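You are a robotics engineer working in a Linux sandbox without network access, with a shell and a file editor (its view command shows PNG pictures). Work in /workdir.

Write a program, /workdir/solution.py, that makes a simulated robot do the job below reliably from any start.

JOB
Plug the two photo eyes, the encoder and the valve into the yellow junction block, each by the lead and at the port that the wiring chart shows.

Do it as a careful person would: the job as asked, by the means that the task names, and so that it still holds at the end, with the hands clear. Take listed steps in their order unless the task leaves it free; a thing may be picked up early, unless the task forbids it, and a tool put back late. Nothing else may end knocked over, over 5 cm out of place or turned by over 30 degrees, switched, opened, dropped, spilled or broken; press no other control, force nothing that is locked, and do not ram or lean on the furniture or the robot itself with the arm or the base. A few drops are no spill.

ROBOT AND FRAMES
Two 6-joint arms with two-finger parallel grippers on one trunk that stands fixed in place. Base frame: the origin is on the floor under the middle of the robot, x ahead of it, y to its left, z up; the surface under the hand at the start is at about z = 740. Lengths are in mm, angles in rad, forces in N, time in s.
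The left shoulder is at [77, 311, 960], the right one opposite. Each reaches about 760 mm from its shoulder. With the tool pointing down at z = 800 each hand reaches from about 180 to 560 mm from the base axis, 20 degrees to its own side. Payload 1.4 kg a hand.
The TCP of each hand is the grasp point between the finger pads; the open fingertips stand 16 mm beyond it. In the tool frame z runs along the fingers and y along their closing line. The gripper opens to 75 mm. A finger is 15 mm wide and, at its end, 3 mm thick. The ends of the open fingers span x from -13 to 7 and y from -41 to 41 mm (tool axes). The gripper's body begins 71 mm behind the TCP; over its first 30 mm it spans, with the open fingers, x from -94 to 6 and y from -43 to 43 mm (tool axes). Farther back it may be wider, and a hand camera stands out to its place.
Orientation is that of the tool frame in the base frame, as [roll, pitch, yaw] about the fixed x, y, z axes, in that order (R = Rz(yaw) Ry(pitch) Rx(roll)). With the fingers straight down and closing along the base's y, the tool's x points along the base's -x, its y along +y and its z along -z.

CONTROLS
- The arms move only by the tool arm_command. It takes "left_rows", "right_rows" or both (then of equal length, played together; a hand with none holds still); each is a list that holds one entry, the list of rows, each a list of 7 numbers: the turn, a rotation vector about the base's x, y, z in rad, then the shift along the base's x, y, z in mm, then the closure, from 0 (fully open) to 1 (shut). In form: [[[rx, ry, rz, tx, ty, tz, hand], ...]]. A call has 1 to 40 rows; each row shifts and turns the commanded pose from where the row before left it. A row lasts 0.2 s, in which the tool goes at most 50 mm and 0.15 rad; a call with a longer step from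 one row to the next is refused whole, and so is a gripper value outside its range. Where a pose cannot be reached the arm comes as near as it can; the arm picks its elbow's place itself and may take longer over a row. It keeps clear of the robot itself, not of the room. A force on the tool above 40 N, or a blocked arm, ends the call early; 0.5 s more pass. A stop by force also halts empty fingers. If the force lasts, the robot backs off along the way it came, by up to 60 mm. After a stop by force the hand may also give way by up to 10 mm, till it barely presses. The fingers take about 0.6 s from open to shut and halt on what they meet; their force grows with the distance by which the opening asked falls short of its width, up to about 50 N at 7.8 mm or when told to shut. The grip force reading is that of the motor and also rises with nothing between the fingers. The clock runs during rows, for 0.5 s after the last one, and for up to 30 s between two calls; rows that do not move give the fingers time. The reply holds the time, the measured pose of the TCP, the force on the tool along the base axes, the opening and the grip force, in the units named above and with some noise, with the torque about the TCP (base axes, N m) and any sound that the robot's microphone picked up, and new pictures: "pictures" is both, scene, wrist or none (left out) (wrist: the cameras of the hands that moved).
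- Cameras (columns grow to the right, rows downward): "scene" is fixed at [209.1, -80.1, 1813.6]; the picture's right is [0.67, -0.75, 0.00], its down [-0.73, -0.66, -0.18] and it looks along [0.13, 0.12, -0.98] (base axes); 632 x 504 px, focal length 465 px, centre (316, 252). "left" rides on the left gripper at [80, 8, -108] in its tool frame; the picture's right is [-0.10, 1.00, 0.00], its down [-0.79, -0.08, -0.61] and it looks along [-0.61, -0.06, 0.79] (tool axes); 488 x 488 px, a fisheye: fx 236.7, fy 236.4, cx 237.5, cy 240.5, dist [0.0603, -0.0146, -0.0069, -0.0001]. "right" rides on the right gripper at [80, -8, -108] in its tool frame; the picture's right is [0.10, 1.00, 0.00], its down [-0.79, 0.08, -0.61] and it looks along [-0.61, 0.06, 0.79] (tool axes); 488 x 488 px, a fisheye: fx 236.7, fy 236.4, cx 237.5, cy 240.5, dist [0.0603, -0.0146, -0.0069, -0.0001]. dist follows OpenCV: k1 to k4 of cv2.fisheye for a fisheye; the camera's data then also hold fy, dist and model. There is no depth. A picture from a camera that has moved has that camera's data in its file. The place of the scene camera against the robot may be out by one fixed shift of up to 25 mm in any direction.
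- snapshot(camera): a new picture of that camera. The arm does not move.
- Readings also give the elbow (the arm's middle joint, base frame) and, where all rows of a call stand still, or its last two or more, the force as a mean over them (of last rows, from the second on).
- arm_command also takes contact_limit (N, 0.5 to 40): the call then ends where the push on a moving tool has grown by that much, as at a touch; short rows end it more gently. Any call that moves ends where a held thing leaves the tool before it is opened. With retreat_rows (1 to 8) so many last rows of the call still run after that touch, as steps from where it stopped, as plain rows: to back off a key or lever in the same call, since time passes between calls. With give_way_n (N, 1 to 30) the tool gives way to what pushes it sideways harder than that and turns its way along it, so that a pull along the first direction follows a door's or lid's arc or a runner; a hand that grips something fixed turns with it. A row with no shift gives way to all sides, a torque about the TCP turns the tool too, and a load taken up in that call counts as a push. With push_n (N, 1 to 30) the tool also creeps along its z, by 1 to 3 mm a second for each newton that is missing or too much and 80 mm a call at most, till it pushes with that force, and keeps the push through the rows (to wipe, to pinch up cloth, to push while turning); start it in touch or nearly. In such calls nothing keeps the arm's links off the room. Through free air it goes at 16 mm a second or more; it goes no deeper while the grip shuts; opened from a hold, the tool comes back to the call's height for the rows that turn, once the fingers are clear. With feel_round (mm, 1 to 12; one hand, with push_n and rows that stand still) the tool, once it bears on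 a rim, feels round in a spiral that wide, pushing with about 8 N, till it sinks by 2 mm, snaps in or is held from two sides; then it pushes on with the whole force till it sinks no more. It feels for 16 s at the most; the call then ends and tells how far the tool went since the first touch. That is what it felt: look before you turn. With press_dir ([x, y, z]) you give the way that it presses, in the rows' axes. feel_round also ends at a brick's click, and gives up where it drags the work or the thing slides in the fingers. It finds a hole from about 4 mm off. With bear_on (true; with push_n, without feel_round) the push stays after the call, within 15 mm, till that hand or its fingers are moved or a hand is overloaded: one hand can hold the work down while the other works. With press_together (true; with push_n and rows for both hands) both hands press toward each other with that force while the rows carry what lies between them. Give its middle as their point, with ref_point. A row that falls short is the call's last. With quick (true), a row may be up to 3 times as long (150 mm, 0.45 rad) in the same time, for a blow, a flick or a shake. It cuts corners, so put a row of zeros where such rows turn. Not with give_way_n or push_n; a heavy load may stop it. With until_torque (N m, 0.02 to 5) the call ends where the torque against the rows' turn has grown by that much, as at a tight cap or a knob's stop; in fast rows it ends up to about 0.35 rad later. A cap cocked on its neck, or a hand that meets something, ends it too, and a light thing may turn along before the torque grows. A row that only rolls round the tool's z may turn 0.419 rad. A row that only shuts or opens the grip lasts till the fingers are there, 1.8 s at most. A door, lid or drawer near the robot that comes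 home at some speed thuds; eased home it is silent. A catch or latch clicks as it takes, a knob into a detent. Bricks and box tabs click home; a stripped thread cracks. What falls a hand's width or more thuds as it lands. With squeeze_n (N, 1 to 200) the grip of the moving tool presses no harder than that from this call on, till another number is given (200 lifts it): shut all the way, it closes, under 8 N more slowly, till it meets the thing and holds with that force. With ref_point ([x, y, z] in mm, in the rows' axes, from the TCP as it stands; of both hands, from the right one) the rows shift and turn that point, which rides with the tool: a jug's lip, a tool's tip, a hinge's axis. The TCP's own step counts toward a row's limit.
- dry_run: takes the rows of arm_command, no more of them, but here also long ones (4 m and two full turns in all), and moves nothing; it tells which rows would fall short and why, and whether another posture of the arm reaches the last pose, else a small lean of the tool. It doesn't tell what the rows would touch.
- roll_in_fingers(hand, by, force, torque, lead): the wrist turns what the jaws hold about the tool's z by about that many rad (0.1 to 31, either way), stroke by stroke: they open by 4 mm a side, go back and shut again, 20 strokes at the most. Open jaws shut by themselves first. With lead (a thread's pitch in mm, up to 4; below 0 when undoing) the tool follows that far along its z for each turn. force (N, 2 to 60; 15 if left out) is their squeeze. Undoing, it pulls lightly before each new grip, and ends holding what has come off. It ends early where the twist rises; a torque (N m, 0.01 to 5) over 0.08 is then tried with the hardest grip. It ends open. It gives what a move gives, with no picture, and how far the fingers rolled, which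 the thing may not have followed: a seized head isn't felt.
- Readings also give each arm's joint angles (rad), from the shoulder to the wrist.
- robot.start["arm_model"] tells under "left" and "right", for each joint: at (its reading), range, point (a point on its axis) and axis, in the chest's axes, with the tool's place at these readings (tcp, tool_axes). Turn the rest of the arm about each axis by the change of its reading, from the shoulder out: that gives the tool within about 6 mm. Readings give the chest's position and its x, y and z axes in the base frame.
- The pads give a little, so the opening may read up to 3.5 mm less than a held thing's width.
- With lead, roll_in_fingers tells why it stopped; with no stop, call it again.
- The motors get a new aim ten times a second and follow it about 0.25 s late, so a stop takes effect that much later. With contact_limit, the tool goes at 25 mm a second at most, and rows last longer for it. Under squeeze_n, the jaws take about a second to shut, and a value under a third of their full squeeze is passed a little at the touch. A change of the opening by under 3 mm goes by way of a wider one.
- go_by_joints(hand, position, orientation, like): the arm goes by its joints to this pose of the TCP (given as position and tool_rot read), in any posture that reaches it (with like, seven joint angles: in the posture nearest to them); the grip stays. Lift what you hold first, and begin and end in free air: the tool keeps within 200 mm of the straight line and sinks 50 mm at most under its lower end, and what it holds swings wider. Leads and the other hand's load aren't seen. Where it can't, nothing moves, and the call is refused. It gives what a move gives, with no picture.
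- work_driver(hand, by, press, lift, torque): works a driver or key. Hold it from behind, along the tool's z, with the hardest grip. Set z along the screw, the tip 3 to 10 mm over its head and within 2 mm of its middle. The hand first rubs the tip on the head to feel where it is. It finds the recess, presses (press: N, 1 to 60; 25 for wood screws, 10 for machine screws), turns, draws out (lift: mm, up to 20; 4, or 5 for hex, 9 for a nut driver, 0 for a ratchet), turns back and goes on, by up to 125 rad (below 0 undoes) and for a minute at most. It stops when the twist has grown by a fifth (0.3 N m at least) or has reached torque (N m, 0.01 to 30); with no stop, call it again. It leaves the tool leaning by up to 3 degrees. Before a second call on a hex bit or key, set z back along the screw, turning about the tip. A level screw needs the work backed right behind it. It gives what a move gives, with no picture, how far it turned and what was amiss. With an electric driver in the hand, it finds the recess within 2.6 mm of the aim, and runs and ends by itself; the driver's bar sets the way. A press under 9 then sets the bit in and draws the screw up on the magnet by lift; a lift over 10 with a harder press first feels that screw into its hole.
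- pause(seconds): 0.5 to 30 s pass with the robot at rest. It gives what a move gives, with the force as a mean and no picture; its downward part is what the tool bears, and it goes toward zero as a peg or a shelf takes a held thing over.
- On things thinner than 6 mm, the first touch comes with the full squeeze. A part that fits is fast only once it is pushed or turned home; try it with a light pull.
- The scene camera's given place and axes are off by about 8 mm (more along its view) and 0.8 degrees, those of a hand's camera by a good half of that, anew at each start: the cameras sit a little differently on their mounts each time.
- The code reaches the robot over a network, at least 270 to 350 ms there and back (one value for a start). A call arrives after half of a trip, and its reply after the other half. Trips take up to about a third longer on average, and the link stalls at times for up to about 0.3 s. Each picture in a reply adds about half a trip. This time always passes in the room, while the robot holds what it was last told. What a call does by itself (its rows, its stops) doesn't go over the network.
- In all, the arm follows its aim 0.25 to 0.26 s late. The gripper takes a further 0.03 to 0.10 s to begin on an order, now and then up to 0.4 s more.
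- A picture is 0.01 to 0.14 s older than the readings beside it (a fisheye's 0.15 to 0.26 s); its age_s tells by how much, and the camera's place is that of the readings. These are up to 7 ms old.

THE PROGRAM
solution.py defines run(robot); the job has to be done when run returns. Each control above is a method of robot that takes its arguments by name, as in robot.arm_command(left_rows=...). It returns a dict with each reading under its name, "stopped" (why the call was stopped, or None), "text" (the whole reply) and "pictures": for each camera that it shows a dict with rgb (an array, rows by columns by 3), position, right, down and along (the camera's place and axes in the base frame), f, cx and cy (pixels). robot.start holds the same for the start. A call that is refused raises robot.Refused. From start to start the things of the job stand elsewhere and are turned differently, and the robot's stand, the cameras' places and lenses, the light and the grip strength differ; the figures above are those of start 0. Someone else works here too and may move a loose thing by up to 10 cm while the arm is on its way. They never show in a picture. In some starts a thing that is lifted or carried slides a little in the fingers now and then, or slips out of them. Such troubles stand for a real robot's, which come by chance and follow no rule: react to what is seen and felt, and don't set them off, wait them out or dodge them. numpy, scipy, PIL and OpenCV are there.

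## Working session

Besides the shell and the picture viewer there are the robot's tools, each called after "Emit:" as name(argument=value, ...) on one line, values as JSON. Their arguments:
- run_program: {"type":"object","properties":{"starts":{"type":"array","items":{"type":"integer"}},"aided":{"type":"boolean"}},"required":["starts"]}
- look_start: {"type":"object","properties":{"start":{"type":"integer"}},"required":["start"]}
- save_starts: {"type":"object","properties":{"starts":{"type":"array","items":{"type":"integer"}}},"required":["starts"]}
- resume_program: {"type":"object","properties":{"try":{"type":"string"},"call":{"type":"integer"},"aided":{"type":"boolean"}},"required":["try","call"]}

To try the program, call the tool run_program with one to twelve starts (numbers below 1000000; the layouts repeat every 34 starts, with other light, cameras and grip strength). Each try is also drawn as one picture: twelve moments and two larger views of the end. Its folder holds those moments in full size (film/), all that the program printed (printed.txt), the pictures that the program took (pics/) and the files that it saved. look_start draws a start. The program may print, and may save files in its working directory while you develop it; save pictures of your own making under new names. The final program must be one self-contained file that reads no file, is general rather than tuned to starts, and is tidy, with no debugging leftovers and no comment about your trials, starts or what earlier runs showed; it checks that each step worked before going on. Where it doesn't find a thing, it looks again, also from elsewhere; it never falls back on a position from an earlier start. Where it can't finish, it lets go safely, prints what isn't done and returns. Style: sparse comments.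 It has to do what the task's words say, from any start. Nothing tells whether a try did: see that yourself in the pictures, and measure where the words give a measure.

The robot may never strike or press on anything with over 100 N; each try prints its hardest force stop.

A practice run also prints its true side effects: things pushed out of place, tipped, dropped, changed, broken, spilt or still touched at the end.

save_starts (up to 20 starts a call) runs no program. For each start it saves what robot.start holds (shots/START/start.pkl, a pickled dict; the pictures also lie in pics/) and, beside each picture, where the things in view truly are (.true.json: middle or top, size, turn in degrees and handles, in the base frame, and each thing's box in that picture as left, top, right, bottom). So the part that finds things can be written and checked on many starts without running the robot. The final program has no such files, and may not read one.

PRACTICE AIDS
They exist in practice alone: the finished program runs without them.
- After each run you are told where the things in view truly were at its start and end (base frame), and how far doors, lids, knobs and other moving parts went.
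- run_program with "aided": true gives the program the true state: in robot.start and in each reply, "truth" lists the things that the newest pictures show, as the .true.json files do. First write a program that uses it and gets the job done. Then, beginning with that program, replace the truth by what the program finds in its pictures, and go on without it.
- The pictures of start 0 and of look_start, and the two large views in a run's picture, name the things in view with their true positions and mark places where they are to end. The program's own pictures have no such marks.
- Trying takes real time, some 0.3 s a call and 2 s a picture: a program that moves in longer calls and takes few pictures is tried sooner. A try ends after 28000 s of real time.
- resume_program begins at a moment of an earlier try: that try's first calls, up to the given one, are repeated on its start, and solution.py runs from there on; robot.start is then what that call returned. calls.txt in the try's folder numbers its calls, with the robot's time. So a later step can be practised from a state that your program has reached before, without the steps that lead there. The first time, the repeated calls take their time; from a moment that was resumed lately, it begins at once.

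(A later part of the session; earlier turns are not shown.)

```bash
cd /workdir && cat src/j_job.py
```

```text
LANE_START = 100, 38  # where the trailing plug of a lead is laid
LANE_ENDS = (80, 558), (125, 558)  # for the leading plugs of the inner and the outer lead on either side
PATIENCE = 16  # setbacks after which a lead is given up
PUSHES = ((6, 10), (8, 14), (9, 18), (10, 22))  # mm past the socket's rim, N


def places(x, y, step):
    """Where the centre of a lying plug could be within these ranges."""
    x, y = combine(np.arange(*x, step), np.arange(*y, step))
    return np.c_[x, y, 7 + 10 * ((np.abs(x) < 64) & (np.abs(y) < 359))]


class Job:
    def __init__(self, robot):
        self.robot, self.room, self.rng = robot, Room(), np.random.default_rng(0)
        self.fit = np.r_[430, 0, BENCH_Z, np.zeros(13)]
        self.arms = [Arm(robot, side, self.fit[:3]) for side in ('left', 'right')]
        self.misses, self.fumbles, self.pinned, self.setbacks, self.taken = [], [], [], Counter(), None

    def other(self, arm):
        return self.arms[arm is self.arms[0]]

    def park(self, arm):
        if np.abs(arm.q - arm.rest).max() > .15:
            arm.travel(arm.rest, self.room)

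    def move(self, arm, q, speed=45):
        self.park(self.other(arm))
        arm.travel(q, self.room, speed)

    def aim(self, arm, eye, azimuth=0, pitch=10):
        """Brings an arm's camera to a place, pitched further up where need be."""
        R = np.array([pitched(azimuth, pitch + more) for more in range(0, 40, 5)])
        p = np.array(eye) - R @ arm.eye.t
        k = (arm.solve(p, R)[1] >= 0).argmax()
        self.move(arm, arm.nearest(p[k], R[k]))

    def locate(self, arm, cam, doubt, keep=True):
        """The camera as the plate in its picture places it, or None. Improves the arms' calibration."""
        placed, share = register(cam, self.room.solids, doubt)
        log('  reg', share, placed.t - cam.t, np.degrees(rotvec(placed.R @ cam.R.T)))  # dev
        dump('reg', arm, placed, share=share, seated=dict(self.room.seated))  # dev
        if share < .4:
            return None
        if keep:
            arm.sightings.append((arm.q, *arm.tool(placed)))
            self.fit = calibrate(self.arms, self.fit)
        return placed

    def find_plate(self, arm):
        pictures = [arm.eye.rgb]
        for x, y in ((330, 200), (380, 60), (260, 330), (260, 100)):
            self.aim(arm, (np.array([x, y * arm.sign, 1080]) - self.fit[:3]) @ turn(Z * self.fit[3]))
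            pictures.append(arm.look().rgb)
            mount, contrast = locate_camera(arm.eye, pictures, arm.read('grip_width'))
            log('mount', mount, contrast)  # dev
            if contrast < .35:
                continue
            arm.eye = arm.eye.at(arm.eye.R, mount)
            place = spot_bar(arm.camera(), 30, (190, 330), (35, 110))
            if place is not None:
                cam = arm.camera().within(turn(Z * place[3]), place[:3])
                if not any(other.sightings for other in self.arms):
                    self.fit[:4] += np.r_[turn(Z * self.fit[3]) @ place[:3], place[3]]
                    self.fit = calibrate(self.arms, self.fit)
                if self.locate(arm, cam, 1.3):
                    return
        raise Trouble(f'the {arm.side} hand does not find the junction block')

    def get_bearings(self, arm):
        if not arm.sightings:
            self.find_plate(arm)
        arm.width = 10
        for eye, azimuth in (((0, 250, 280), -70), ((0, 60, 280), 70)):
            self.aim(arm, np.array(eye) * [1, arm.sign, 1], azimuth * arm.sign, 0)
            self.locate(arm, arm.look(), 1.3)
        log('fit', self.fit[:3], np.degrees(self.fit[3:]))  # dev

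    def read_wiring(self):
        for x, y, z in ((-90, -100, 330), (-90, 100, 330), (-40, -200, 380), (-40, 200, 380), (-30, -20, 270), (-30, 20, 270)):
            arm = self.arms[0 if y > 0 else 1]
            self.aim(arm, (min(x, x + 440 - self.fit[0]), y, z), 0, 55)
            chart = read_chart(arm.look())
            dump('chart', arm, arm.camera()); log('chart', chart)  # dev
            if chart:
                self.room.leads, self.room.foot = chart
                return
        raise Trouble('the wiring chart cannot be read')

    def prepare(self):
        """True once both hands know where the plate is, the chart has been read and the leads have been looked over."""
        for _ in range(3):
            with self.guarded():
                for arm in self.arms:
                    if len(arm.sightings) < 3:
                        self.get_bearings(arm)
                self.read_wiring()
                self.free_leads()
                return True
        return False

    def masked(self, cam, colour):
        shapes = [corners(*stalk) for stalk in self.room.stalks()]
        return cam.without(shapes + FITTINGS if colour == 'black' else shapes)

    def view(self, x, y):
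        """A picture of the bench from above that place."""
        arm = self.arms[0 if y > 0 else 1]
        arm.width = 10
        height = max([330] + [top[2] + 180 for _, top in self.room.arches()])
        self.aim(arm, (min(x, x + 440 - self.fit[0]), y, height))
        cam = self.locate(arm, arm.look(), .6, len(arm.sightings) < 5) or arm.camera()
        dump('view', arm, cam, seated=dict(self.room.seated))  # dev
        self.viewer = arm  # dev
        return cam

    def loose(self, cams, colour):
        plugs = find_plugs([self.masked(cam, colour) for cam in cams], colour, places((-150, 400), (-620, 620), 3))
        log('search', colour, *[(p.centre, p.tip, round(p.score, 2)) for p in plugs], truths(self, self.viewer, colour))  # dev
        dump('search', self.viewer, cams[-1], colour=colour, plugs=plugs, seated=dict(self.room.seated))  # dev
        return plugs

    def search(self, colour, near, reach):
        """A loose plug of this lead within reach of that y, and the views that show it."""
        def misses(plug):
            return sum(norm(plug.centre - miss) < 20 for miss in self.misses)

        side, y = np.sign(near), np.clip(abs(near), 90, 370)
        cams = [self.view(-70, side * (y + 80))]
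        for x, y, least in ((-70, y - 80, .55), (-10, y, .5), (-70, 480 - y, .48), (-70, -120, .45), (-70, -350, .4)):
            cams.append(self.view(x, side * y))
            plugs = [plug for plug in self.loose(cams, colour) if plug.score > least and abs(plug.centre[1] - near) < reach]
            plug = max(plugs, key=lambda plug: plug.score - .12 * misses(plug), default=None)
            if plug and (plug.score - .12 * misses(plug) > least or len(cams) > 5):
                return plug, [self.masked(cam, 'black') for cam in cams]
        raise Trouble(f'no loose {colour} plug is to be seen')

    def survey(self, leads):
        """Where the plugs of these leads lie, first the one that is further to the device's side."""
        cams, ends = [self.view(-70, y) for y in (-380, -150, 150, 380)], {}
        for lead in leads:
            plugs = [plug for plug in self.loose(cams, lead.colour) if plug.score > (.45 if lead.colour == 'black' else .38)] or [Plug(np.array([200, LENGTH / 2, 7]), Y, 0)]
            first = plugs[0].centre
            second = next((plug.centre for plug in plugs if norm(plug.centre - first) > 200), first - LENGTH * np.sign(plugs[0].tip[1]) * Y)
            ends[lead] = sorted((first, second), key=lambda centre: -centre[1] * lead.side)
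        return ends

    def hover(self, grasp, colour, plug):
        """Looks at a plug from close by and returns where it lies."""
        arm = grasp.arm
        p, R, out = grasp.pose(plug)
        arm.width = 18 if grasp.neck else 30 if self.room.clearance(p, R, 30) > 12 else 21
        self.move(arm, arm.nearest(p + 90 * out, R, arm.solve(p, R)[0]))
        self.locate(arm, arm.look(), .5)
        cam = self.masked(arm.camera(), colour)
        expected = fit_plug([cam], colour, plug.centre, plug.tip, (4, 4, 1, 0, 0, .12))
        plugs = [expected] + find_plugs([cam], colour, places(*(plug.centre[:2, None] + [-120, 120]), 2))
        log('hover', *[(p.centre, p.tip, round(p.score, 2)) for p in plugs])  # dev
        dump('hover', arm, cam, colour=colour, plugs=plugs)  # dev
        plugs = [seen for seen in plugs if seen.score > (.27 if same(seen, plug) else .6)]
        if not plugs:
            raise Trouble(f'the {colour} plug is not where it seemed')
        return max(plugs, key=lambda seen: seen.score + .25 * same(seen, plug) - norm(seen.centre - plug.centre) / 400)

    def follow(self, grasp, colour, plug, last):
        """Where the plug lies now, seen between the fingertips."""
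        arm = grasp.arm
        cam = self.masked(arm.look(), colour)
        plug = fit_plug([cam], colour, plug.centre, plug.tip, (3.5, 3.5, 0, 0, 0, .12))
        log(' near', plug.centre, plug.tip, plug.score, (arm.pose[0] - grasp.pose(plug)[0]) @ arm.pose[1], arm.read('force'))  # dev
        dump('near', arm, cam, colour=colour, plugs=[plug])  # dev
        if plug.score < .2:
            raise Trouble(f'lost sight of the {colour} plug')
        log('  cover', cover(cam, colour, plug, 27 if grasp.neck else 4.5))  # dev
        if last and len(self.fumbles) < 3 and cover(cam, colour, plug, 27 if grasp.neck else 4.5) > .11:
            raise Trouble(f'another cable lies across the {colour} plug')
        return plug

    def pick(self, grasp, colour, plug, heights=(40, 14, 10)):
        """Takes a lying plug and returns how it sits in the tool frame."""
        for height in heights:
            p, R, out = grasp.pose(plug)
            grasp.arm.line(p + height * out, R, 20 if height > 20 else 4.5)
            if grasp.arm.read('force')[2] > 16:
                raise Trouble(f'something keeps the fingers from the {colour} plug')
            plug = self.follow(grasp, colour, plug, height == heights[-1])
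        grasp.arm.grip(14 if grasp.neck else 21 + abs(grasp.skew) / 4)
        return self.clasp(grasp, colour, plug)

    def clasp(self, grasp, colour, plug):
        arm = grasp.arm
        p, R, out = grasp.pose(plug)
        for _ in range(2):
            arm.line(p - 2 * out, R, 3)
            if (arm.pose[0] - p)[2] < 5 or norm(arm.read('force')) > 10:
                break
        log(' down', (arm.pose[0] - p) @ R, (arm.pose[0] - p)[2], arm.read('force'))  # dev
        q = arm.q
        pressed = arm.loaded(q, -3 * Z * (norm(arm.read('force')) < 15))
        arm.play([pressed], 5, q)
        arm.grip(0)
        at, axes = arm.pose
        log(' shut', (at - p) @ R, (at - p)[2], np.degrees(rotvec(axes @ R.T)) @ R, arm.read('grip_width'), arm.read('force'))  # dev
        dump('shut', arm, arm.look()); log('  ', truths(self, arm, colour, plug.centre))  # dev
        arm.play([q], 5, pressed)
        if not (1 if grasp.neck else 10) < arm.read('grip_width') < 14.5:
            raise Trouble(f'the fingers missed the {colour} plug')
        tip = unit(plug.tip @ axes * [1, 0, 1])
        held = Plug((plug.centre - p) @ R * [1, 0, 1] + 1.8 * grasp.flip * np.cross(tip, Y), tip, 1)
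        self.taken = at, axes
        arm.line(at + 35 * Z, axes, 10)
        return self.in_hand(arm, arm.look(), colour, held, .15 if grasp.neck else .33)

    def in_hand(self, arm, cam, colour, held, least=.33):
        p, R = arm.tool(cam)
        cam = cam.within(R, p)
        seen = fit_held(cam, colour, held)
        log('  held', seen.centre, seen.tip, seen.score, arm.read('grip_width'))  # dev
        dump('held', arm, cam, colour=colour, plugs=[seen], prior=held)  # dev
        if seen.score < least or arm.read('grip_width') < 1:
            raise Trouble(f'the {colour} plug has slipped')
        return seen if seen.score > .33 else held

    def lower(self, arm, p, R):
        """Carries what the hand holds to the bench."""
        arm.travel(arm.nearest(p + 40 * Z, R, arm.solve(p, R)[0]), self.room, 30)
        arm.line(p + 10 * Z, R)
        self.taken = None
        arm.line(p - Z, R, 3)

    def set_down(self, grasp, held, rest, via=()):
        p, R, _ = grasp._replace(lean=rest.lean, skew=0).pose(rest)
        p[2] = max(p[2], (rest.centre - R @ held.centre)[2])
        if len(via):
            grasp.arm.line(p + 55 * Z, R, 15, via + p - rest.centre)
        self.lower(grasp.arm, p, R)

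    def regrasp(self, grasp, colour, held, rest):
        """Swings the hand to the slant for the socket while its half open fingers fence the plug in."""
        arm = grasp.arm
        arm.grip(17)
        p, R = arm.pose
        laid = Plug((p + R @ held.centre) * [1, 1, 0] + 7 * Z, unit(R @ held.tip * [1, 1, 0]), 1)
        p, R, _ = grasp_pose(laid.centre, laid.tip, np.linspace(grasp.slant, SLANT, 7), 1, np.full(7, rest.lean))
        arm.play(arm.nearest(p + 3 * Z, R, arm.q), 25)
        cam = self.masked(arm.look(), colour)
        plugs = find_plugs([cam], colour, places(*(laid.centre[:2, None] + [-45, 45]), 2))
        log('caged', laid.centre, *[(p.centre, p.tip, round(p.score, 2)) for p in plugs])  # dev
        dump('near', arm, cam, colour=colour, plugs=plugs)  # dev
        if not plugs or plugs[0].tip @ laid.tip < .7:
            raise Trouble(f'the {colour} plug has sprung away')
        grasp = Grasp(arm, SLANT, 1, rest.lean, 0, np.clip(np.degrees(np.cross(plugs[0].tip, laid.tip)[2]), -25, 25))
        if norm((grasp.pose(plugs[0])[0] - arm.pose[0])[:2]) < 4:
            return self.clasp(grasp, colour, plugs[0])
        arm.grip(28)
        return self.pick(grasp, colour, plugs[0], (25, 14, 10))

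    def let_go(self, arm):
        arm.grip(24)
        arm.shift(50 * unit(Z - arm.pose[1][:, 2]))

    def sight(self, arm, colour, held, doubt, keep):
        """The tool's true pose and the plug in its fingers, seen over the plate."""
        cam = arm.look()
        seen = self.in_hand(arm, cam, colour, held)
        if seen.tip @ held.tip < .985 or norm(seen.centre - held.centre) > 9:
            raise Trouble(f'the {colour} plug has slid in the fingers')
        p, R = arm.pose
        cam = cam.without([p + plug_corners(seen, 30) @ R.T])
        placed = self.locate(arm, cam, doubt, keep) or self.locate(arm, cam, 1, False)
        if placed is None:
            raise Trouble('the plate is not recognised from close by')
        return (*arm.tool(placed), seen)

    def align(self, arm, colour, held, target, gaps):
        """Brings the pin's end upright over the target. Returns its height over it."""
        for k in range(len(gaps) + 4):
            p, R, seen = self.sight(arm, colour, held, *((.5, True) if k == 0 and len(gaps) > 2 else (.25, False)))
            pin = seen.centre + 24 * seen.tip
            error = p + R @ pin - target
            log(' align', error, R @ seen.tip, truths(self, arm, colour, target))  # dev
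            if k >= len(gaps) and norm(error[:2]) < (.7, 1, 1.5, 2.5)[k - len(gaps)] and 0 < error[2] < 6:
                return error[2]
            axes = turn(np.cross(R @ seen.tip, -Z) * (k < len(gaps) - 1)) @ R
            at, now = arm.pose
            goal = target + gaps[min(k, len(gaps) - 1)] * Z - axes @ pin
< truncated 26 characters >now @ R.T @ (goal - p), now @ R.T @ axes, 8)
        raise Trouble('the plug does not come to stand over its socket')

    def push(self, arm, colour, held, socket, gap):
        """Pushes the plug down from that height. True if it is then fast in the socket."""
        def press(depth, force):
            nonlocal asked
            q = arm.loaded(arm.solve(p - (gap + depth) * Z, R, start)[0], -force * Z)
            arm.play([q], 6, asked)
            asked = asked if arm.short else q

        def offset():
            at, axes, seen = self.sight(arm, colour, held, .9, False)
            log(' push', at + axes @ seen.centre - socket, axes @ seen.tip, arm.pose[0] - p, arm.read('force'), arm.heard, truths(self, arm, colour, socket))  # dev
            return at + axes @ seen.centre - socket

        start = asked = arm.q
        p, R = arm.pose
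        arm.heard = ''
        try:
            for step in ((.5, 0), (2, 3), (4, 6)):
                press(*step)
            if offset()[2] > 22.8:
                return False
            for step in PUSHES:
                if 'snap' not in arm.heard:
                    press(*step)
            seat = offset() - SEAT * Z
            return 'snap' in arm.heard and abs(seat[2]) < 2.5 and norm(seat) < 12
        finally:
            if not arm.reply['stopped']:
                arm.play([arm.q], 10, asked)

    def insert(self, arm, colour, held, name, pose):
        socket = SOCKETS[name]
        self.move(arm, arm.solve(*pose)[0], 30)
        ahead = unit(arm.pose[1][:, 2] * [1, 1, 0])
        for k, probe in enumerate((0, -2.5, 2.5, -5, 5)):
            gap = self.align(arm, colour, held, socket + probe * ahead, (5, 3) if k else (16, 8, 3))
            if self.push(arm, colour, held, socket, gap):
                self.room.seated[name], self.taken = colour, None
                self.withdraw(arm)
                return
            arm.shift(8 * Z, 5)
        raise Trouble(f'the {colour} plug does not go into {name}')

    def recover(self):
        """Lays a held plug back where it was taken, and raises the hands."""
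        for arm in self.arms:
            if arm.width == 0 and self.taken:
                with suppress(Trouble):
                    arm.shift(25 * Z, 10)
                with suppress(Trouble):
                    self.lower(arm, *self.taken)
            if arm.pose[0][2] < 150 or arm.width == 0:
                for _ in range(3):
                    with suppress(Trouble):
                        arm.shift(3 * Z)
                        self.let_go(arm)
                        break
        self.taken = None

    @contextmanager
    def guarded(self, lead=None):
        try:
            yield
        except Trouble as trouble:
            print('Setback:', trouble)
            log('###', trouble)  # dev
            self.setbacks[lead] += 1
            self.recover()

    def worth_trying(self, lead):
        return self.setbacks[lead] < PATIENCE and lead not in self.pinned

    def attempts(self, lead, count):
        """Yields for each try a bias on the planner's costs: more chance, and less of the grasps that have failed."""
        self.misses, self.fumbles = [], []
        for k in range(count):
            if self.worth_trying(lead):
                yield lambda grasp: self.rng.uniform(0, 8 * k) + sum(22 * (grasp.neck == bad.neck) + 18 * (grasp[:3] == bad[:3]) for bad in self.fumbles)

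    def take(self, colour, plug, plan):
        """Picks a plug up. Returns where it lay, the grasp, how it sits in it and where to set it down, if anywhere."""
        grasp = None
        try:
            for _ in range(3):
                grasp, rest = plan(plug)
                plug, before = self.hover(grasp, colour, plug), plug
                if same(plug, before):
                    break
            return plug, grasp, self.pick(grasp, colour, plug), rest
        except Trouble:
            self.misses.append(plug.centre)
            self.fumbles += [grasp] if grasp else []
            raise

    def tug(self, grasp, corner, length):
        """Pulls a caught cable out round the chart's corner while the other hand props the chart. True if it came free."""
        puller, holder = grasp.arm, self.other(grasp.arm)
        p, R = plan_prop(self.room, holder, corner)
        puller.play([puller.nearest(*corner.pose(grasp, share, length - 30), puller.q) for share in (.2, .4, .6)], 20)
        holder.width, asked = 2, puller.q
        holder.travel(holder.nearest(p - 60 * R[:, 2] + 25 * Z, R, holder.solve(p, R)[0]), self.room)
        try:
            holder.line(p - 15 * R[:, 2], R, 10)
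            holder.line(p, R, 5)
            dump('brace', holder, holder.look()); log('brace', holder.pose[0] - p, chart_truth(self, holder))  # dev
            for more in range(-30, 271, 20):
                q = puller.nearest(*corner.pose(grasp, 1, length + more), asked)
                puller.play([q], 8, asked)
                asked = asked if puller.short else q
                lag = norm(puller.pose[0] - puller.true.forward(asked)[0])
                holder.line(p, R, 8)
                dump('brace', puller, puller.look()); log('pull', more, lag, puller.pose[0], puller.read('force'), holder.pose[0] - p, holder.read('force'), puller.read('grip_width'), chart_truth(self, puller))  # dev
                if more > 100 and lag < 15:
                    return True
                if lag > 95 or norm(puller.read('force')) > 28:
                    break
            return False
        finally:
            if not puller.reply['stopped']:
                puller.play([puller.q], 10, asked)
            holder.shift(60 * unit(Z - R[:, 2]))
            self.park(holder)

    def unpin(self, lead, corner, inner):
        """Frees a lead by the plug that lies beyond the chart's corner, and lays it down before the chart. True if it is free."""
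        arm, length = self.arms[0 if corner.out[1] > 0 else 1], norm(inner - corner.at)
        end = corner.at + [-35, arm.sign * (length + 70), 7]
        free = None
        for bias in self.attempts(lead, 5):
            with self.guarded(lead):
                plug, _ = self.search(lead.colour, inner[1], 240)
                _, grasp, held, rest = self.take(lead.colour, plug, lambda at: plan_tug(self.room, arm, at, end, bias))
                free = self.tug(grasp, corner, length)
                self.set_down(grasp, held, rest)
                self.let_go(arm)
                say(lead.colour, 'free', free)  # dev
            if free is not None:
                break
        return free

    def free_leads(self):
        for lead, ends in self.survey(self.room.leads).items():
            if corner := self.room.catch(ends):
                if not self.unpin(lead, corner, max(ends, key=lambda centre: centre @ corner.out)):
                    self.pinned.append(lead)
                foot = self.room.foot
                self.read_wiring()
                log('chart moved', self.room.foot - foot, chart_truth(self, self.arms[0]), chart_truth(self, self.arms[1]))  # dev

    def carry(self, lead, near, end, side, way=lambda centre: ()):
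        """Lays the lead's plug that is near that y down at the end, pointing to that side. True once it has been moved."""
        lifted = False
        for bias in self.attempts(lead, 3):
            with self.guarded(lead):
                plug, _ = self.search(lead.colour, near, 240)
                plug, grasp, held, rest = self.take(lead.colour, plug, lambda at: plan_slide(self.room, self.arms, at, np.r_[end, 7], side, bias))
                lifted = True
                self.set_down(grasp, held, rest, way(plug.centre))
                self.let_go(grasp.arm)
                say(lead.colour, 'carried')  # dev
            if lifted:
                break
        return lifted

    def slide_out(self, lead, leading, trailing, waiting):
        """Draws a lead lengthwise to its device's side, so that its trailing plug comes to lie before the block, behind
        the plugs that wait there. If the leading plug cannot be had, it is drawn elsewhere by the trailing one."""
        side = lead.side
        behind = [x + (58 if y * side > 0 else 42) for x, y, _ in waiting if abs(y) < 130]
        start = np.array([np.clip(max(behind, default=0), LANE_START[0], 165), LANE_START[1] * side, 7.])
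        end = np.multiply(LANE_ENDS[is_outer(lead, self.room.leads)], [1, side])
        if not self.carry(lead, leading[1], end, side, lambda centre: sweep(centre, trailing, start, side)):
            self.carry(lead, trailing[1], np.clip(trailing[:2] + [30, -130 * side], [110, -520], [190, 520]), -side)

    def connect(self, lead, name, y):
        """Brings a plug of a lead into the named socket; of two loose ones, that near this y."""
        colour, others = lead.colour, set(COLOURS) - {lead.colour}
        stances = good_stances(self.room, self.arms, name)
        anchor = next((SOCKETS[other] for other, seated in self.room.seated.items() if seated == colour), None)
        for bias in self.attempts(lead, 5 if stances else 0):
            with self.guarded(lead):
                plug, cams = self.search(colour, y, 240 if anchor is None else np.inf)
                _, grasp, held, rest = self.take(colour, plug, lambda at: plan_pick(self.room, self.arms, list(stances), at, lambda: resting_places(at, cams, others, SOCKETS[name], anchor), bias))
                if rest:
                    y = rest.centre[1]
                    self.set_down(grasp, held, rest)
                    if not turns_in_hand(grasp, stances):
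                        self.let_go(grasp.arm)
                        say(colour, 'fetched')  # dev
                        continue
                    held = self.regrasp(grasp, colour, held, rest)
                self.insert(grasp.arm, colour, held, name, stances[grasp.arm])
                say(colour, name, 'in')  # dev
                return

    def wire_block(self):
        """Lays the leads out from front to back, so that none is drawn across another, and plugs each into the block
        as soon as its cable would not arch over a port that is still to be served."""
        tries = Counter()
        while leads := [lead for lead in self.room.leads if lead.port not in self.room.seated and tries[lead] < 5 and self.worth_trying(lead)]:
            ends = self.survey(leads)
            laid = [lead for lead in leads if lead.device in self.room.seated or tries[lead] > 2 or ends[lead][0][1] * lead.side > 440]
            unlaid = [lead for lead in leads if lead not in laid]
            ready = [lead for lead in laid if not is_outer(lead, leads) and not any(overhangs(lead, ends[other][0]) for other in unlaid)]
            lead = ready[0] if ready else min(unlaid, key=lambda lead: depth(ends[lead], 0))
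            tries[lead] += 1
            if ready:
                self.connect(lead, lead.port, ends[lead][1][1])
            if lead.colour not in self.room.seated.values():
                self.slide_out(lead, *ends[lead], [ends[other][1] for other in laid if other != lead])

    def wire_devices(self):
        for lead in sorted(self.room.leads, key=lambda lead: is_outer(lead, self.room.leads)):
            if lead.device not in self.room.seated:
                self.connect(lead, lead.device, 440 * lead.side)

    def press_home(self, arm, cam, plug):
        """Takes hold of a plug that stands proud of its socket, and pushes it down."""
        (p, R), (at, axes) = arm.tool(cam), arm.pose
        hold = at + axes @ R.T @ (plug.centre + 4.5 * Z - R @ PAD - p)
        arm.line(hold, axes, 8, [hold - 35 * axes[:, 2]])
        arm.grip(0)
        q = arm.q
        pressed = arm.loaded(arm.solve(arm.pose[0] - 5 * Z, axes, q)[0], -16 * Z)
        arm.play([pressed], 6, q)
        arm.play([arm.q], 10, pressed)
        self.withdraw(arm)

    def withdraw(self, arm):
        arm.grip(24)
        arm.shift(-45 * arm.pose[1][:, 2], 10)

    def is_seated(self, name, colour):
        """Looks at a plug in its socket from the side, and pushes it home if it has risen."""
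        socket, pressed = SOCKETS[name], False
        arm, p, R = lookout(self.room, self.arms, name)
        arm.width = 26
        for rise, aside in ((0, 0), (15, 25), (35, -25), (65, 0)):
            self.move(arm, arm.nearest(p + aside * R[:, 1] + rise * Z, R, arm.solve(p, R)[0]))
            cam = self.locate(arm, arm.look(), .8, False)
            if cam is None:
                continue
            seen = fit_outline(cam, colour, Plug(socket + (SEAT + 1.5) * Z, -Z, 1), np.cross(Z, socket - cam.t), (.5, 1, 4, .06, .02, .001))
            log('seated', name, seen.centre - socket, seen.score)  # dev
            dump('seated', arm, cam, colour=colour, plugs=[seen], name=name)  # dev
            if seen.score > .4:
                if pressed or seen.centre[2] < socket[2] + SEAT + 2.5:
                    return True
                say('pressing', name)  # dev
                self.press_home(arm, cam, seen)
                pressed = True
        return False

    def inspect(self):
        """Forgets the plugs that are no longer in their sockets."""
        for name in sorted(self.room.seated, key=lambda name: SOCKETS[name][1]):
            with self.guarded():
                if not self.is_seated(name, self.room.seated[name]):
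                    say(name, 'is empty')  # dev
                    del self.room.seated[name]

    def wire(self):
        """The block comes first, and is served again if a plug has come out of it."""
        for step in 3 * (self.wire_block, self.wire_block, self.wire_devices):
            before = len(self.room.seated), self.setbacks.total()
            with self.guarded():
                step()
            if (len(self.room.seated), self.setbacks.total()) != before:
                self.inspect()

    def undone(self):
        return [f'the {lead.colour} lead is not plugged into {name}' for lead in self.room.leads for name in (lead.device, lead.port) if name not in self.room.seated]


def is_outer(lead, leads):
    return any(other.side == lead.side and abs(SOCKETS[other.device][1]) < abs(SOCKETS[lead.device][1]) for other in leads)


def overhangs(lead, centre):
    """Whether a lead's cable, once in the block, would hang over a plug that lies there."""
    return centre[0] < 130 and 30 < (centre - SOCKETS[lead.port])[1] * lead.side < 270


def same(plug, other):
    return norm(plug.centre - other.centre) < 20 and plug.tip @ other.tip > .95


def run(robot):
    job = Job(robot)
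    DEV['job'] = job  # dev
    if job.prepare():
        job.wire()
    else:
        print('Not done: no lead is plugged in.')
    for arm in job.arms:
        with job.guarded():
            job.park(arm)
    for lead in job.pinned:
        print(f'The {lead.colour} lead is caught in the wiring chart, and would drag it out of place.')
    for line in job.undone():
        print('Not done:', line)
```

```bash
cd /workdir && cat src/a_head.py src/e_see.py src/h_plan.py
```

```text
"""Wires two photo eyes, an encoder and a valve to the junction block."""
import copy
from collections import Counter, namedtuple
from contextlib import contextmanager, suppress

import cv2
import numpy as np
from scipy.optimize import least_squares
from scipy.spatial.transform import Rotation

X, Y, Z = np.eye(3)
BENCH_Z = 740
COLOURS = ('green', 'orange', 'purple', 'black')
Lead = namedtuple('Lead', 'colour device port side')
Plug = namedtuple('Plug', 'centre tip score')


class Trouble(Exception):
    """A step did not work out."""


def turn(v):
    return Rotation.from_rotvec(np.asarray(v, float)).as_matrix()


def rotvec(R):
    return Rotation.from_matrix(R).as_rotvec()


def norm(v):
    return np.linalg.norm(v, axis=-1)


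def unit(v):
    v = np.asarray(v, float)
    return v / (norm(v)[..., None] + 1e-12)


def heading(degrees):
    a = np.radians(degrees)
    return np.stack([np.cos(a), np.sin(a), np.zeros_like(a)], -1)


def pitched(azimuth, pitch):
    """Tool axes for fingers raised from straight down by pitch, toward azimuth (degrees)."""
    return turn(Z * np.radians(azimuth)) @ turn(-Y * np.radians(pitch)) @ np.diag([-1., 1, -1])


# Outline of a finger as its camera sees it; tool axes, y counted outward from the inner face.
FINGER = np.array([(6, 6.9, -6), (6, 3.1, 15.5), (6, 2.5, 16.2), (6, .9, 16.2), (5, .3, 16.2), (-5.8, .1, 14.1), (-24.7, .7, -6)])


def finger_outline(width):
    points = np.vstack([np.linspace(a, b, 3 + int(norm(b - a) / 2)) for a, b in zip(FINGER, FINGER[1:])]) + Y * width / 2
    along = np.repeat(np.diff(FINGER, axis=0), 3 + (norm(np.diff(FINGER, axis=0)) / 2).astype(int), axis=0)
    return np.vstack([points, points * [1, -1, 1]]), unit(np.vstack([along, along * [-1, 1, -1]]))


def locate_camera(cam, pictures, width):
    """Where the camera sits in the tool frame, from the dark fingers in pictures with different backgrounds."""
    bright = np.max([features(rgb)[..., 0] for rgb in pictures], 0)
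    points, along = finger_outline(width)
    tangent = unit(cam.project(points + .1 * along) - cam.project(points))
    outward = tangent[:, ::-1] * [-1, 1]
    grid = np.stack(np.meshgrid(*[np.arange(-9, 10)] * 3), -1).reshape(-1, 3)
    shift = np.zeros(3)
    for step, reach in ((1.8, 2), (.3, 1), (.1, 1)):
        uv = cam.project(points - (shift + step * grid)[:, None])
        contrast = np.tanh((sample(bright, uv + reach * outward) - sample(bright, uv - reach * outward)) / .5).mean(1)
        shift = shift + step * grid[contrast.argmax()]
    return cam.t + shift, contrast.max()


def hand_mask(cam, width):
    """The pixels that the hand hides from its camera, which is given in the tool frame."""
    finger = np.vstack([FINGER, [(6, 0, -62), (6, 24, -62), (-30, 24, -62), (-60, 0, -62)]]) + Y * width / 2
    body = [(x, y * max(50, width / 2 + 26), z) for x in (-40, 8) for y in (-1, 1) for z in (-60, -100, -190)]
    mask = np.zeros(cam.rgb.shape[:2], np.uint8)
    for part in (finger, finger * [1, -1, 1], body):
        cv2.fillConvexPoly(mask, cv2.convexHull(cam.project(part).round().astype(np.int32)), 1)
    return cv2.dilate(mask, np.ones((3, 3), np.uint8))


def spot_bar(cam, height, lengths, widths):
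    """Rough x, y, z and turn of the ground under the nearest yellow bar of this size; None if there is none."""
    f = cv2.GaussianBlur(features(cam.rgb), (0, 0), 1)
    count, labels = cv2.connectedComponents(((f[..., 1] < -.55) & (f[..., 2] > .2)).astype(np.uint8))
    found = []
    for k in range(1, count):
        uv = np.argwhere(labels == k)[:, ::-1]
        if len(uv) < 300 or (cam.ray(uv)[:, 2] > -.2).any():
            continue
        P = cam.at_height(uv, height) * [1, 1, 0]
        along = np.linalg.eigh(np.cov(P.T))[1][:, 2]
        along *= np.sign(along[1])
        R = np.c_[np.cross(along, Z), along, Z]
        low, high = np.percentile(P @ R, (1, 99), axis=0)
        if lengths[0] < (high - low)[1] < lengths[1] and widths[0] < (high - low)[0] < widths[1]:
            found.append(np.r_[R @ (low + high) / 2, np.arctan2(-along[0], along[1])])
    return min(found, key=lambda place: place[0], default=None)


def register(cam, solids, doubt):
    """Corrects a camera that is given in the plate's frame, and tells what share of the plate's edges fit."""
    def outline(c):
        return Outline(c, solids, BENCH, c.hidden)

    first = outline(cam)
    if len(first.P) < 150:
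        return cam, 0.
    pivot = np.median(first.P, 0)
    spread = doubt * np.array([10, 10, 8, .04, .04, .04])
    if doubt > .3:
        cam = search(cam, first, pivot, spread)
    return refine(cam, outline, pivot, spread)[:2]


def plug_axes(tip, side):
    """Axes of a plug's model: z toward the cable, y toward the given side."""
    x = unit(np.cross(tip, side))
    return np.stack([x, np.cross(x, tip), -tip], -1)


def plug_corners(plug, cable=0):
    return plug.centre + corners((-9, -9, -27), (9, 9, 27 + cable)) @ plug_axes(plug.tip, Y + .01 * X).T


def fit_outline(cam, colour, guess, side, spread):
    """The plug whose outline fits best near a guess. The spread holds shifts and turns in the plug's axes."""
    solids, spread = plug_model(colour), np.array(spread)
    seen = cam.within(plug_axes(guess.tip, side), guess.centre)
    outline = Outline(seen, solids)
    if len(outline.P) < 30:
        return guess._replace(score=0)
    seen, share, _ = refine(search(seen, outline, np.zeros(3), spread), lambda c: Outline(c, solids), np.zeros(3), spread, (2, 1.5))
    axes = cam.R @ seen.R.T
    return Plug(cam.t - axes @ seen.t, -axes[:, 2], share)


def fit_held(cam, colour, guess):
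    """The plug between the fingers, for a camera given in the tool frame."""
    firm = fit_outline(cam, colour, guess, Y, (.5, 1.5, 4, .04, .01, .001))
    if firm.score > .64:
        return firm
    slid = fit_outline(cam, colour, guess, Y, (4, 1.5, 7, .04, .2, .001))
    log('  slid', firm.score, slid.score, (slid.centre - guess.centre) @ plug_axes(guess.tip, Y), np.degrees(np.cross(guess.tip, slid.tip)))  # dev
    return slid if slid.score > firm.score + .08 else firm


PAD = np.array([-2., 0, 9])  # where a held plug's axis crosses the pads
SLANT = 63  # degrees between the fingers and a plug that is to go into a socket
SLANTS = [SLANT, 75, 88, 102, 115]
LENGTH = 518  # of a lead, between the centres of its plugs
BENCH_END = 600  # from the plate's middle
SEAT = 15  # height of a seated plug's centre over its socket
Rest = namedtuple('Rest', 'centre tip lean')


class Grasp(namedtuple('Grasp', 'arm slant flip lean neck skew cost', defaults=[0, 0, 0])):
    def pose(self, plug):
        return grasp_pose(plug.centre, plug.tip, *self[1:6])


class Corner(namedtuple('Corner', 'at out back')):
    """An end of the chart's foot, with the ways along the foot to it and into the chart."""

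    def pose(self, grasp, share, length):
        """How to hold the plug of a cable that is swung round this corner, by a share of the way toward the block."""
        aim = unit(np.clip(self.at[1], -125, 125) * Y - self.at)
        way = unit(self.out * np.cos(share * np.pi / 2) + aim * np.sin(share * np.pi / 2))
        centre = self.at + length * way
        plug = Plug(centre + np.interp(centre[0], (100, 160), (70, 45)) * Z, way, 1)
        return grasp._replace(lean=grasp.lean * (1 - share)).pose(plug)[:2]


def grasp_pose(centre, tip, slant, flip, lean, neck=0, skew=0):
    """TCP, tool axes and the way out for holding a lying plug by its body or its neck. The fingers stand at slant
    to the plug, with the camera on the tip's side if flip is 1. The hand leans about the plug's axis and is
    skewed about the vertical, so that shutting it turns the plug."""
    slant, flip, lean, neck, skew = (np.asarray(v)[..., None] for v in (np.radians(slant), flip, np.radians(lean), neck, np.radians(skew)))
    hold = centre - np.where(neck, 27, 4.5) * tip
    tip = tip * np.cos(skew) + np.cross(Z, tip) * np.sin(skew)
    side = unit(np.cross(Z, tip))
    down = np.cross(side, tip) * np.cos(lean) + side * np.sin(lean)
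    x, z = np.sin(slant) * flip * tip - np.cos(slant) * down, np.cos(slant) * flip * tip + np.sin(slant) * down
    R = np.stack([x, np.cross(z, x), z], -1)
    reach = (((FINGER - PAD) @ R.swapaxes(-1, -2)) * down[..., None, :]).sum(-1).max(-1, keepdims=True)
    depth = (6.7 - np.where(neck, 4.5, 8) * np.abs(np.sin(lean))) / np.cos(lean)
    return hold - R @ PAD + (depth - reach) * down, R, unit(R @ unit([82, 0, -117]) - down)


def combine(*values):
    return [grid.ravel() for grid in np.meshgrid(*values, indexing='ij')]


def depth(ends, y):
    """How far back a lead with these ends lies at this y."""
    one, other = sorted(ends, key=lambda centre: centre[1])
    return np.interp(y, (one[1], other[1]), (one[0], other[0]))


class Room:
    """What the hands must keep clear of."""

    def __init__(self):
        self.leads, self.foot, self.seated = [], None, {}

    @property
    def solids(self):
        return PLATE + [part for name, colour in self.seated.items() for part in plug_model(colour, SOCKETS[name] + SEAT * Z)[2:]]

    def stalks(self):
        """Each seated plug with the stiff part of its cable, as a box."""
        return [(SOCKETS[name] - [9, 9, 0], SOCKETS[name] + [9, 9, 60]) for name in self.seated]

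    def chart(self):
        foot = [] if self.foot is None else np.linspace(*self.foot, 6)
        return [(np.minimum(a, b) + .58 * low * X, np.maximum(a, b) + (195, 0, high))
                for a, b in zip(foot, foot[1:]) for low, high in ((0, 50), (50, 130), (130, 265))]

    def fixtures(self):
        parts = [(part.lo, part.hi) for part in PLATE if part.hi[2] - part.lo[2] > 5]
        return parts + [((-64, -359, 0), (64, 359, 10))] + self.stalks() + self.chart()

    def arches(self):
        """The boxes within which cables arch from their seated plugs."""
        boxes = []
        for lead in self.leads:
            ys = [SOCKETS[name][1] for name in (lead.device, lead.port) if name in self.seated]
            if len(ys) == 2:
                boxes.append(((0, min(ys) - 25, -200), (210, max(ys) + 25, 210)))
            elif ys:
                ys.append(ys[0] + 150 * lead.side)
                boxes.append(((0, min(ys) - 10, -200), (65, max(ys) + 10, 145)))
        return boxes

    def catch(self, ends):
        """The corner of the chart through which a lead with these ends runs, if any."""
        one, other = sorted(centre[1] for centre in ends)
        log('pins', [round(depth(ends, y) - x) for x, y, _ in self.foot if one + 60 < y < other - 60])  # dev
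        for at, far in (self.foot, self.foot[::-1]):
            if one + 60 < at[1] < other - 60 and depth(ends, at[1]) > at[0]:
                out = unit(at - far)
                return Corner(at, out, np.cross(out, Z) * np.sign(out[1]))
        return None

    def lack(self, centres, radii):
        """By how much these balls would have to rise to pass over all that stands below them."""
        low, high = np.swapaxes(self.fixtures() + self.arches(), 0, 1)
        beside = np.maximum(low - centres[..., None, :], centres[..., None, :] - high)[..., :2].max(-1)
        ground = np.where(beside < radii[:, None] + 15, high[:, 2], 10).max(-1)
        return (ground + 35 + radii - centres[..., 2]).max(-1)

    def clearance(self, p, R, width):
        centres, radii = place_balls(p, R, width)
        gaps = box_distance(centres, self.fixtures()) - radii
        gaps[..., 6:] = np.minimum(gaps, centres[..., 2] - radii)[..., 6:]
        gaps[..., :14] += 9
        return gaps.min(-1)

    def tangle(self, p, R):
        """How deep the hand reaches into the arches."""
        if not self.arches():
            return 0
        centres, radii = place_balls(p, R, 22)
        return np.maximum(radii - box_distance(centres, self.arches()), 0).max(-1)


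def stance(room, arm, name, rise=50, back=0):
    """The best way for an arm to hold a plug in a socket, as the pose this far above and behind that, and its cost."""
    azimuths = np.arange(-75, 76, 5.)
    R = np.array([pitched(azimuth, SLANT) for azimuth in azimuths])
    p = SOCKETS[name] + (SEAT + 4.5) * Z - R @ PAD
    ready = p + rise * Z - back * R[..., 2]
    (low, margin), (high, above) = (arm.solve(at, R) for at in (p, ready))
    pressing = arm.loaded(low, -17 * Z)
    cost = np.abs(azimuths) / 3 + 100 * np.maximum(.25 - np.min([margin, above, arm.true.margin(pressing)], 0), 0)
    cost += 3 * np.maximum(12 - room.clearance(np.array([p, ready]), R, 24).min(0), 0) + 2 * np.maximum(15 - arm.elbow_room([pressing, high]).min(0), 0)
    cost += 1000 * (margin < 0) + 2000 * (above < 0)
    k = cost.argmin()
    log('stance', name, arm.side, azimuths[k], cost[k])  # dev
    return (ready[k], R[k]), cost[k]


def good_stances(room, arms, name):
    options = {arm: stance(room, arm, name) for arm in arms}
    limit = np.clip(min(cost for _, cost in options.values()) + 8, 30, 1000)
    return {arm: pose for arm, (pose, cost) in options.items() if cost < limit}


def lookout(room, arms, name):
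    """An arm and its pose for seeing a seated plug from the side."""
    options = {arm: stance(room, arm, name, 25, 38) for arm in arms}
    arm = min(arms, key=lambda arm: options[arm][1] + 10 * (arm.sign * SOCKETS[name][1] < 0))
    return (arm, *options[arm][0])


def grasp_costs(room, arm, centre, tip, slant, flip, lean, neck=0, skew=0):
    p, R, out = grasp_pose(centre, tip, slant, flip, lean, neck, skew)
    cost = np.where(neck, 35 + np.abs(lean) / 2, np.abs(lean) + 4 * np.maximum(np.abs(lean) - 22, 0)) + np.abs(skew) / 2
    clearance = room.clearance(p, R, 22)
    cost = cost + 4 * np.maximum(14 - clearance, 0) + 30 * np.maximum(7 - clearance, 0) + room.tangle(p, R)
    go = np.flatnonzero(cost < 250)
    q, margin = arm.solve(p[go], R[go], rounds=25)
    go, q, margin = go[margin >= 0], q[margin >= 0], margin[margin >= 0]
    ok = (arm.solve(p[go] + 40 * out[go], R[go], q, 8)[1] >= 0) & (arm.elbow_room(q) > 10)
    extra = np.full(len(cost), np.inf)
    extra[go[ok]] = 100 * np.maximum(.1 - margin[ok], 0)
    return cost + extra


def best_grasps(room, arms, plug, slants, flips, necks, skews):
    """The grasps of a plug, each with its best lean, best first."""
    found, leans = [], np.arange(-60, 61, 5.)
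    slant, flip, neck, skew, lean = combine(slants, flips, necks, skews, leans)
    end_on = (flip < 0) * (10 * neck + np.maximum(slant - 90, 0) * (.4 + 5 * neck))
    awkward = np.abs(slant - 80) / 10 * (1 + 2 * neck) + end_on
    for arm in arms:
        cost = grasp_costs(room, arm, plug.centre, plug.tip, slant, flip, lean, neck, skew) + awkward
        best = cost.reshape(-1, len(leans)).argmin(1) + np.arange(0, len(cost), len(leans))
        found += [Grasp(arm, slant[k], flip[k], lean[k], neck[k], skew[k], cost[k]) for k in best if np.isfinite(cost[k])]
    return sorted(found, key=lambda grasp: grasp.cost)


def clutter(cams, colours, centres, tips):
    """What share of the bench around each lying plug these leads cover."""
    spots = np.array(patch(range(-50, 31, 8), range(-18, 19, 2)))
    P = centres[:, None] + spots[:, :1] * tips[:, None] + spots[:, 1:2] * np.cross(Z, tips)[:, None]
    P[..., 2] = 2
    values = np.array([np.max([sample(tone(cam, colour), cam.project(P)) for colour in colours], 0) for cam in cams])
    return (np.nan_to_num(np.fmin.reduce(values)) > .3).mean(1)


def resting_places(plug, cams, colours, socket, anchor):
    """Places where the plug could be laid without pushing its lead off the bench: centres, tips and costs."""
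    x, y, bearing = combine([90, 105, 120, 140, 165], np.arange(-500, 501, 40), np.arange(45, 121, 15.))
    centres = np.tile(np.c_[x, y, np.full(len(x), 7.)], (2, 1))
    tips = heading(np.r_[bearing, -bearing])
    tail = (plug.centre - 300 * plug.tip if anchor is None else anchor) * [1, 1, 0]
    swing, twist = (np.degrees(np.arccos(np.clip((tips * way).sum(1), -1, 1))) for way in (unit(centres - tail), plug.tip))
    span = norm(centres - tail)
    cost = swing / 5 + twist / 10 + norm(centres - plug.centre) / 25 + 200 * clutter(cams, colours, centres, tips)
    cost += np.maximum(250 - span, 0) / 5 + np.maximum(span - (320 if anchor is None else 380), 0) / 4
    if anchor is None:
        cost += np.maximum(np.abs(centres[:, 1] - socket[1]) - 130, 0) / 8
        cost[LENGTH - centres[:, 1] * np.sign(tips[:, 1]) > BENCH_END - 20] = np.inf
    return centres, tips, cost


def cheapest(options):
    cost, grasp, rest = min(options, key=lambda option: option[0], default=(np.inf, None, None))
    log('plan', cost, grasp and grasp.arm.side, grasp and np.array(grasp[1:]), rest and np.r_[rest.centre[:2], np.degrees(np.arctan2(rest.tip[1], rest.tip[0])), rest.lean])  # dev
    if not np.isfinite(cost):
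        raise Trouble('the plug is out of reach')
    return grasp, rest


def carries(room, arms, plug, rests, costs, bias):
    """Ways to take a plug and lay it down at one of the rests, whose costs depend on the grasp."""
    for grasp in best_grasps(room, arms, plug, SLANTS, [1, -1], [0, 1], [0])[:16]:
        totals = costs(grasp)
        best = np.argsort(totals)[:60]
        centres, tips, leans = (values[best] for values in rests)
        totals = totals[best] + grasp_costs(room, grasp.arm, centres, tips, grasp.slant, grasp.flip, leans) / 2
        k = totals.argmin()
        yield totals[k] / 2 + grasp.cost * .7 + 5 + bias(grasp), grasp, Rest(centres[k], tips[k], leans[k])


def plan_slide(room, arms, plug, end, side, bias):
    """A grasp of the plug, and how to set it down at that end, pointing to that side."""
    bearing, leans = combine([85, 95, 105, 115], np.arange(-40, 41, 10))
    rests = Rest(np.tile(end, (len(leans), 1)), heading(bearing * side), leans)
    return cheapest(carries(room, arms, plug, rests, lambda _: np.abs(bearing - 92), bias))


def plan_tug(room, arm, plug, end, bias):
    """Like plan_slide, with a grasp that leaves the wrist room to turn the plug toward the robot."""
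    return plan_slide(room, [arm], plug, end, arm.sign, lambda grasp: bias(grasp) + 300 * (grasp.flip < 0) + 1.5 * max(102 - grasp.slant, 0))


def sweep(leading, trailing, start, side):
    """A way for a lead's leading plug that lifts the cable off the bench, draws the trailing plug straight to the
    start of its lane, and lays the cable down along the lane."""
    way, bend = unit((leading - trailing) * [1, 1, 0]), start - 50 * side * Y
    pull = np.clip(np.degrees(np.arctan2(trailing[0] - bend[0], max((bend - trailing)[1] * side, 100))), -15, 45)
    pivots = np.repeat([leading - LENGTH * way, bend], [4, 6], axis=0) * [1, 1, 0]
    bearings = np.r_[np.linspace(np.degrees(np.arcsin(-way[0])), pull, 4), np.linspace(pull, 0, 3), np.zeros(3)]
    rises = np.radians([12, 25, 38, 52, 52, 52, 50, 38, 25, 12])[:, None]
    return pivots + (LENGTH - 15) * (np.cos(rises) * heading(side * (90 + bearings)) + np.sin(rises) * Z)


def plan_prop(room, arm, corner):
    """The pose in which a hand, lying on its side, holds the chart back and leaves room before that corner."""
    inset, azimuth, pitch = combine(np.arange(145, 210, 15), np.arange(15, 45, 5), [65, 70, 75])
    R = np.array([pitched(*angles) for angles in zip(-arm.sign * azimuth, pitch)]) @ turn(Z * arm.sign * np.pi / 2)
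    p = corner.at - inset[:, None] * corner.out + 12 * corner.back + 32 * Z - 16 * R[..., 2]
    cost = inset + azimuth + 2000 * np.maximum(.03 - arm.solve(p + 10 * corner.back, R)[1], 0)
    k = cost.argmin()
    log('prop', inset[k], azimuth[k], pitch[k], cost[k])  # dev
    if cost[k] > 1000:
        raise Trouble('the chart is out of reach')
    return p[k], R[k]


def plan_pick(room, arms, inserting, plug, resting, bias):
    """A grasp of the plug and, unless it will do for the socket, where to set the plug down."""
    def costs(grasp):
        if turns_in_hand(grasp, inserting):
            return place + ready[grasp.arm]
        return place + np.min([again, *(v + 30 for v in ready.values())], 0) + 30 + 100 * (norm(centres - plug.centre) < 50)

    options = [(grasp.cost + bias(grasp), grasp, None) for grasp in best_grasps(room, inserting, plug, [SLANT], [1], [0], [-20, -10, 0, 10, 20])]
    if min([option[0] for option in options], default=np.inf) > 25:
        centres, tips, place = resting()
        k, leans = combine(np.argsort(place)[:120], np.arange(-20, 21, 10))
        centres, tips, place = centres[k], tips[k], place[k]
        ready = {arm: 1.5 * grasp_costs(room, arm, centres, tips, SLANT, 1, leans) for arm in inserting}
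        again = np.min([grasp_costs(room, arm, centres, tips, 100, 1, leans) for arm in inserting], 0) + 45
        options += carries(room, arms, plug, Rest(centres, tips, leans), costs, bias)
    return cheapest(options)


def turns_in_hand(grasp, inserting):
    """Whether a plug fetched with this grasp can go on to its socket without being let go."""
    return grasp.arm in inserting and grasp.flip > 0 and not grasp.neck
```

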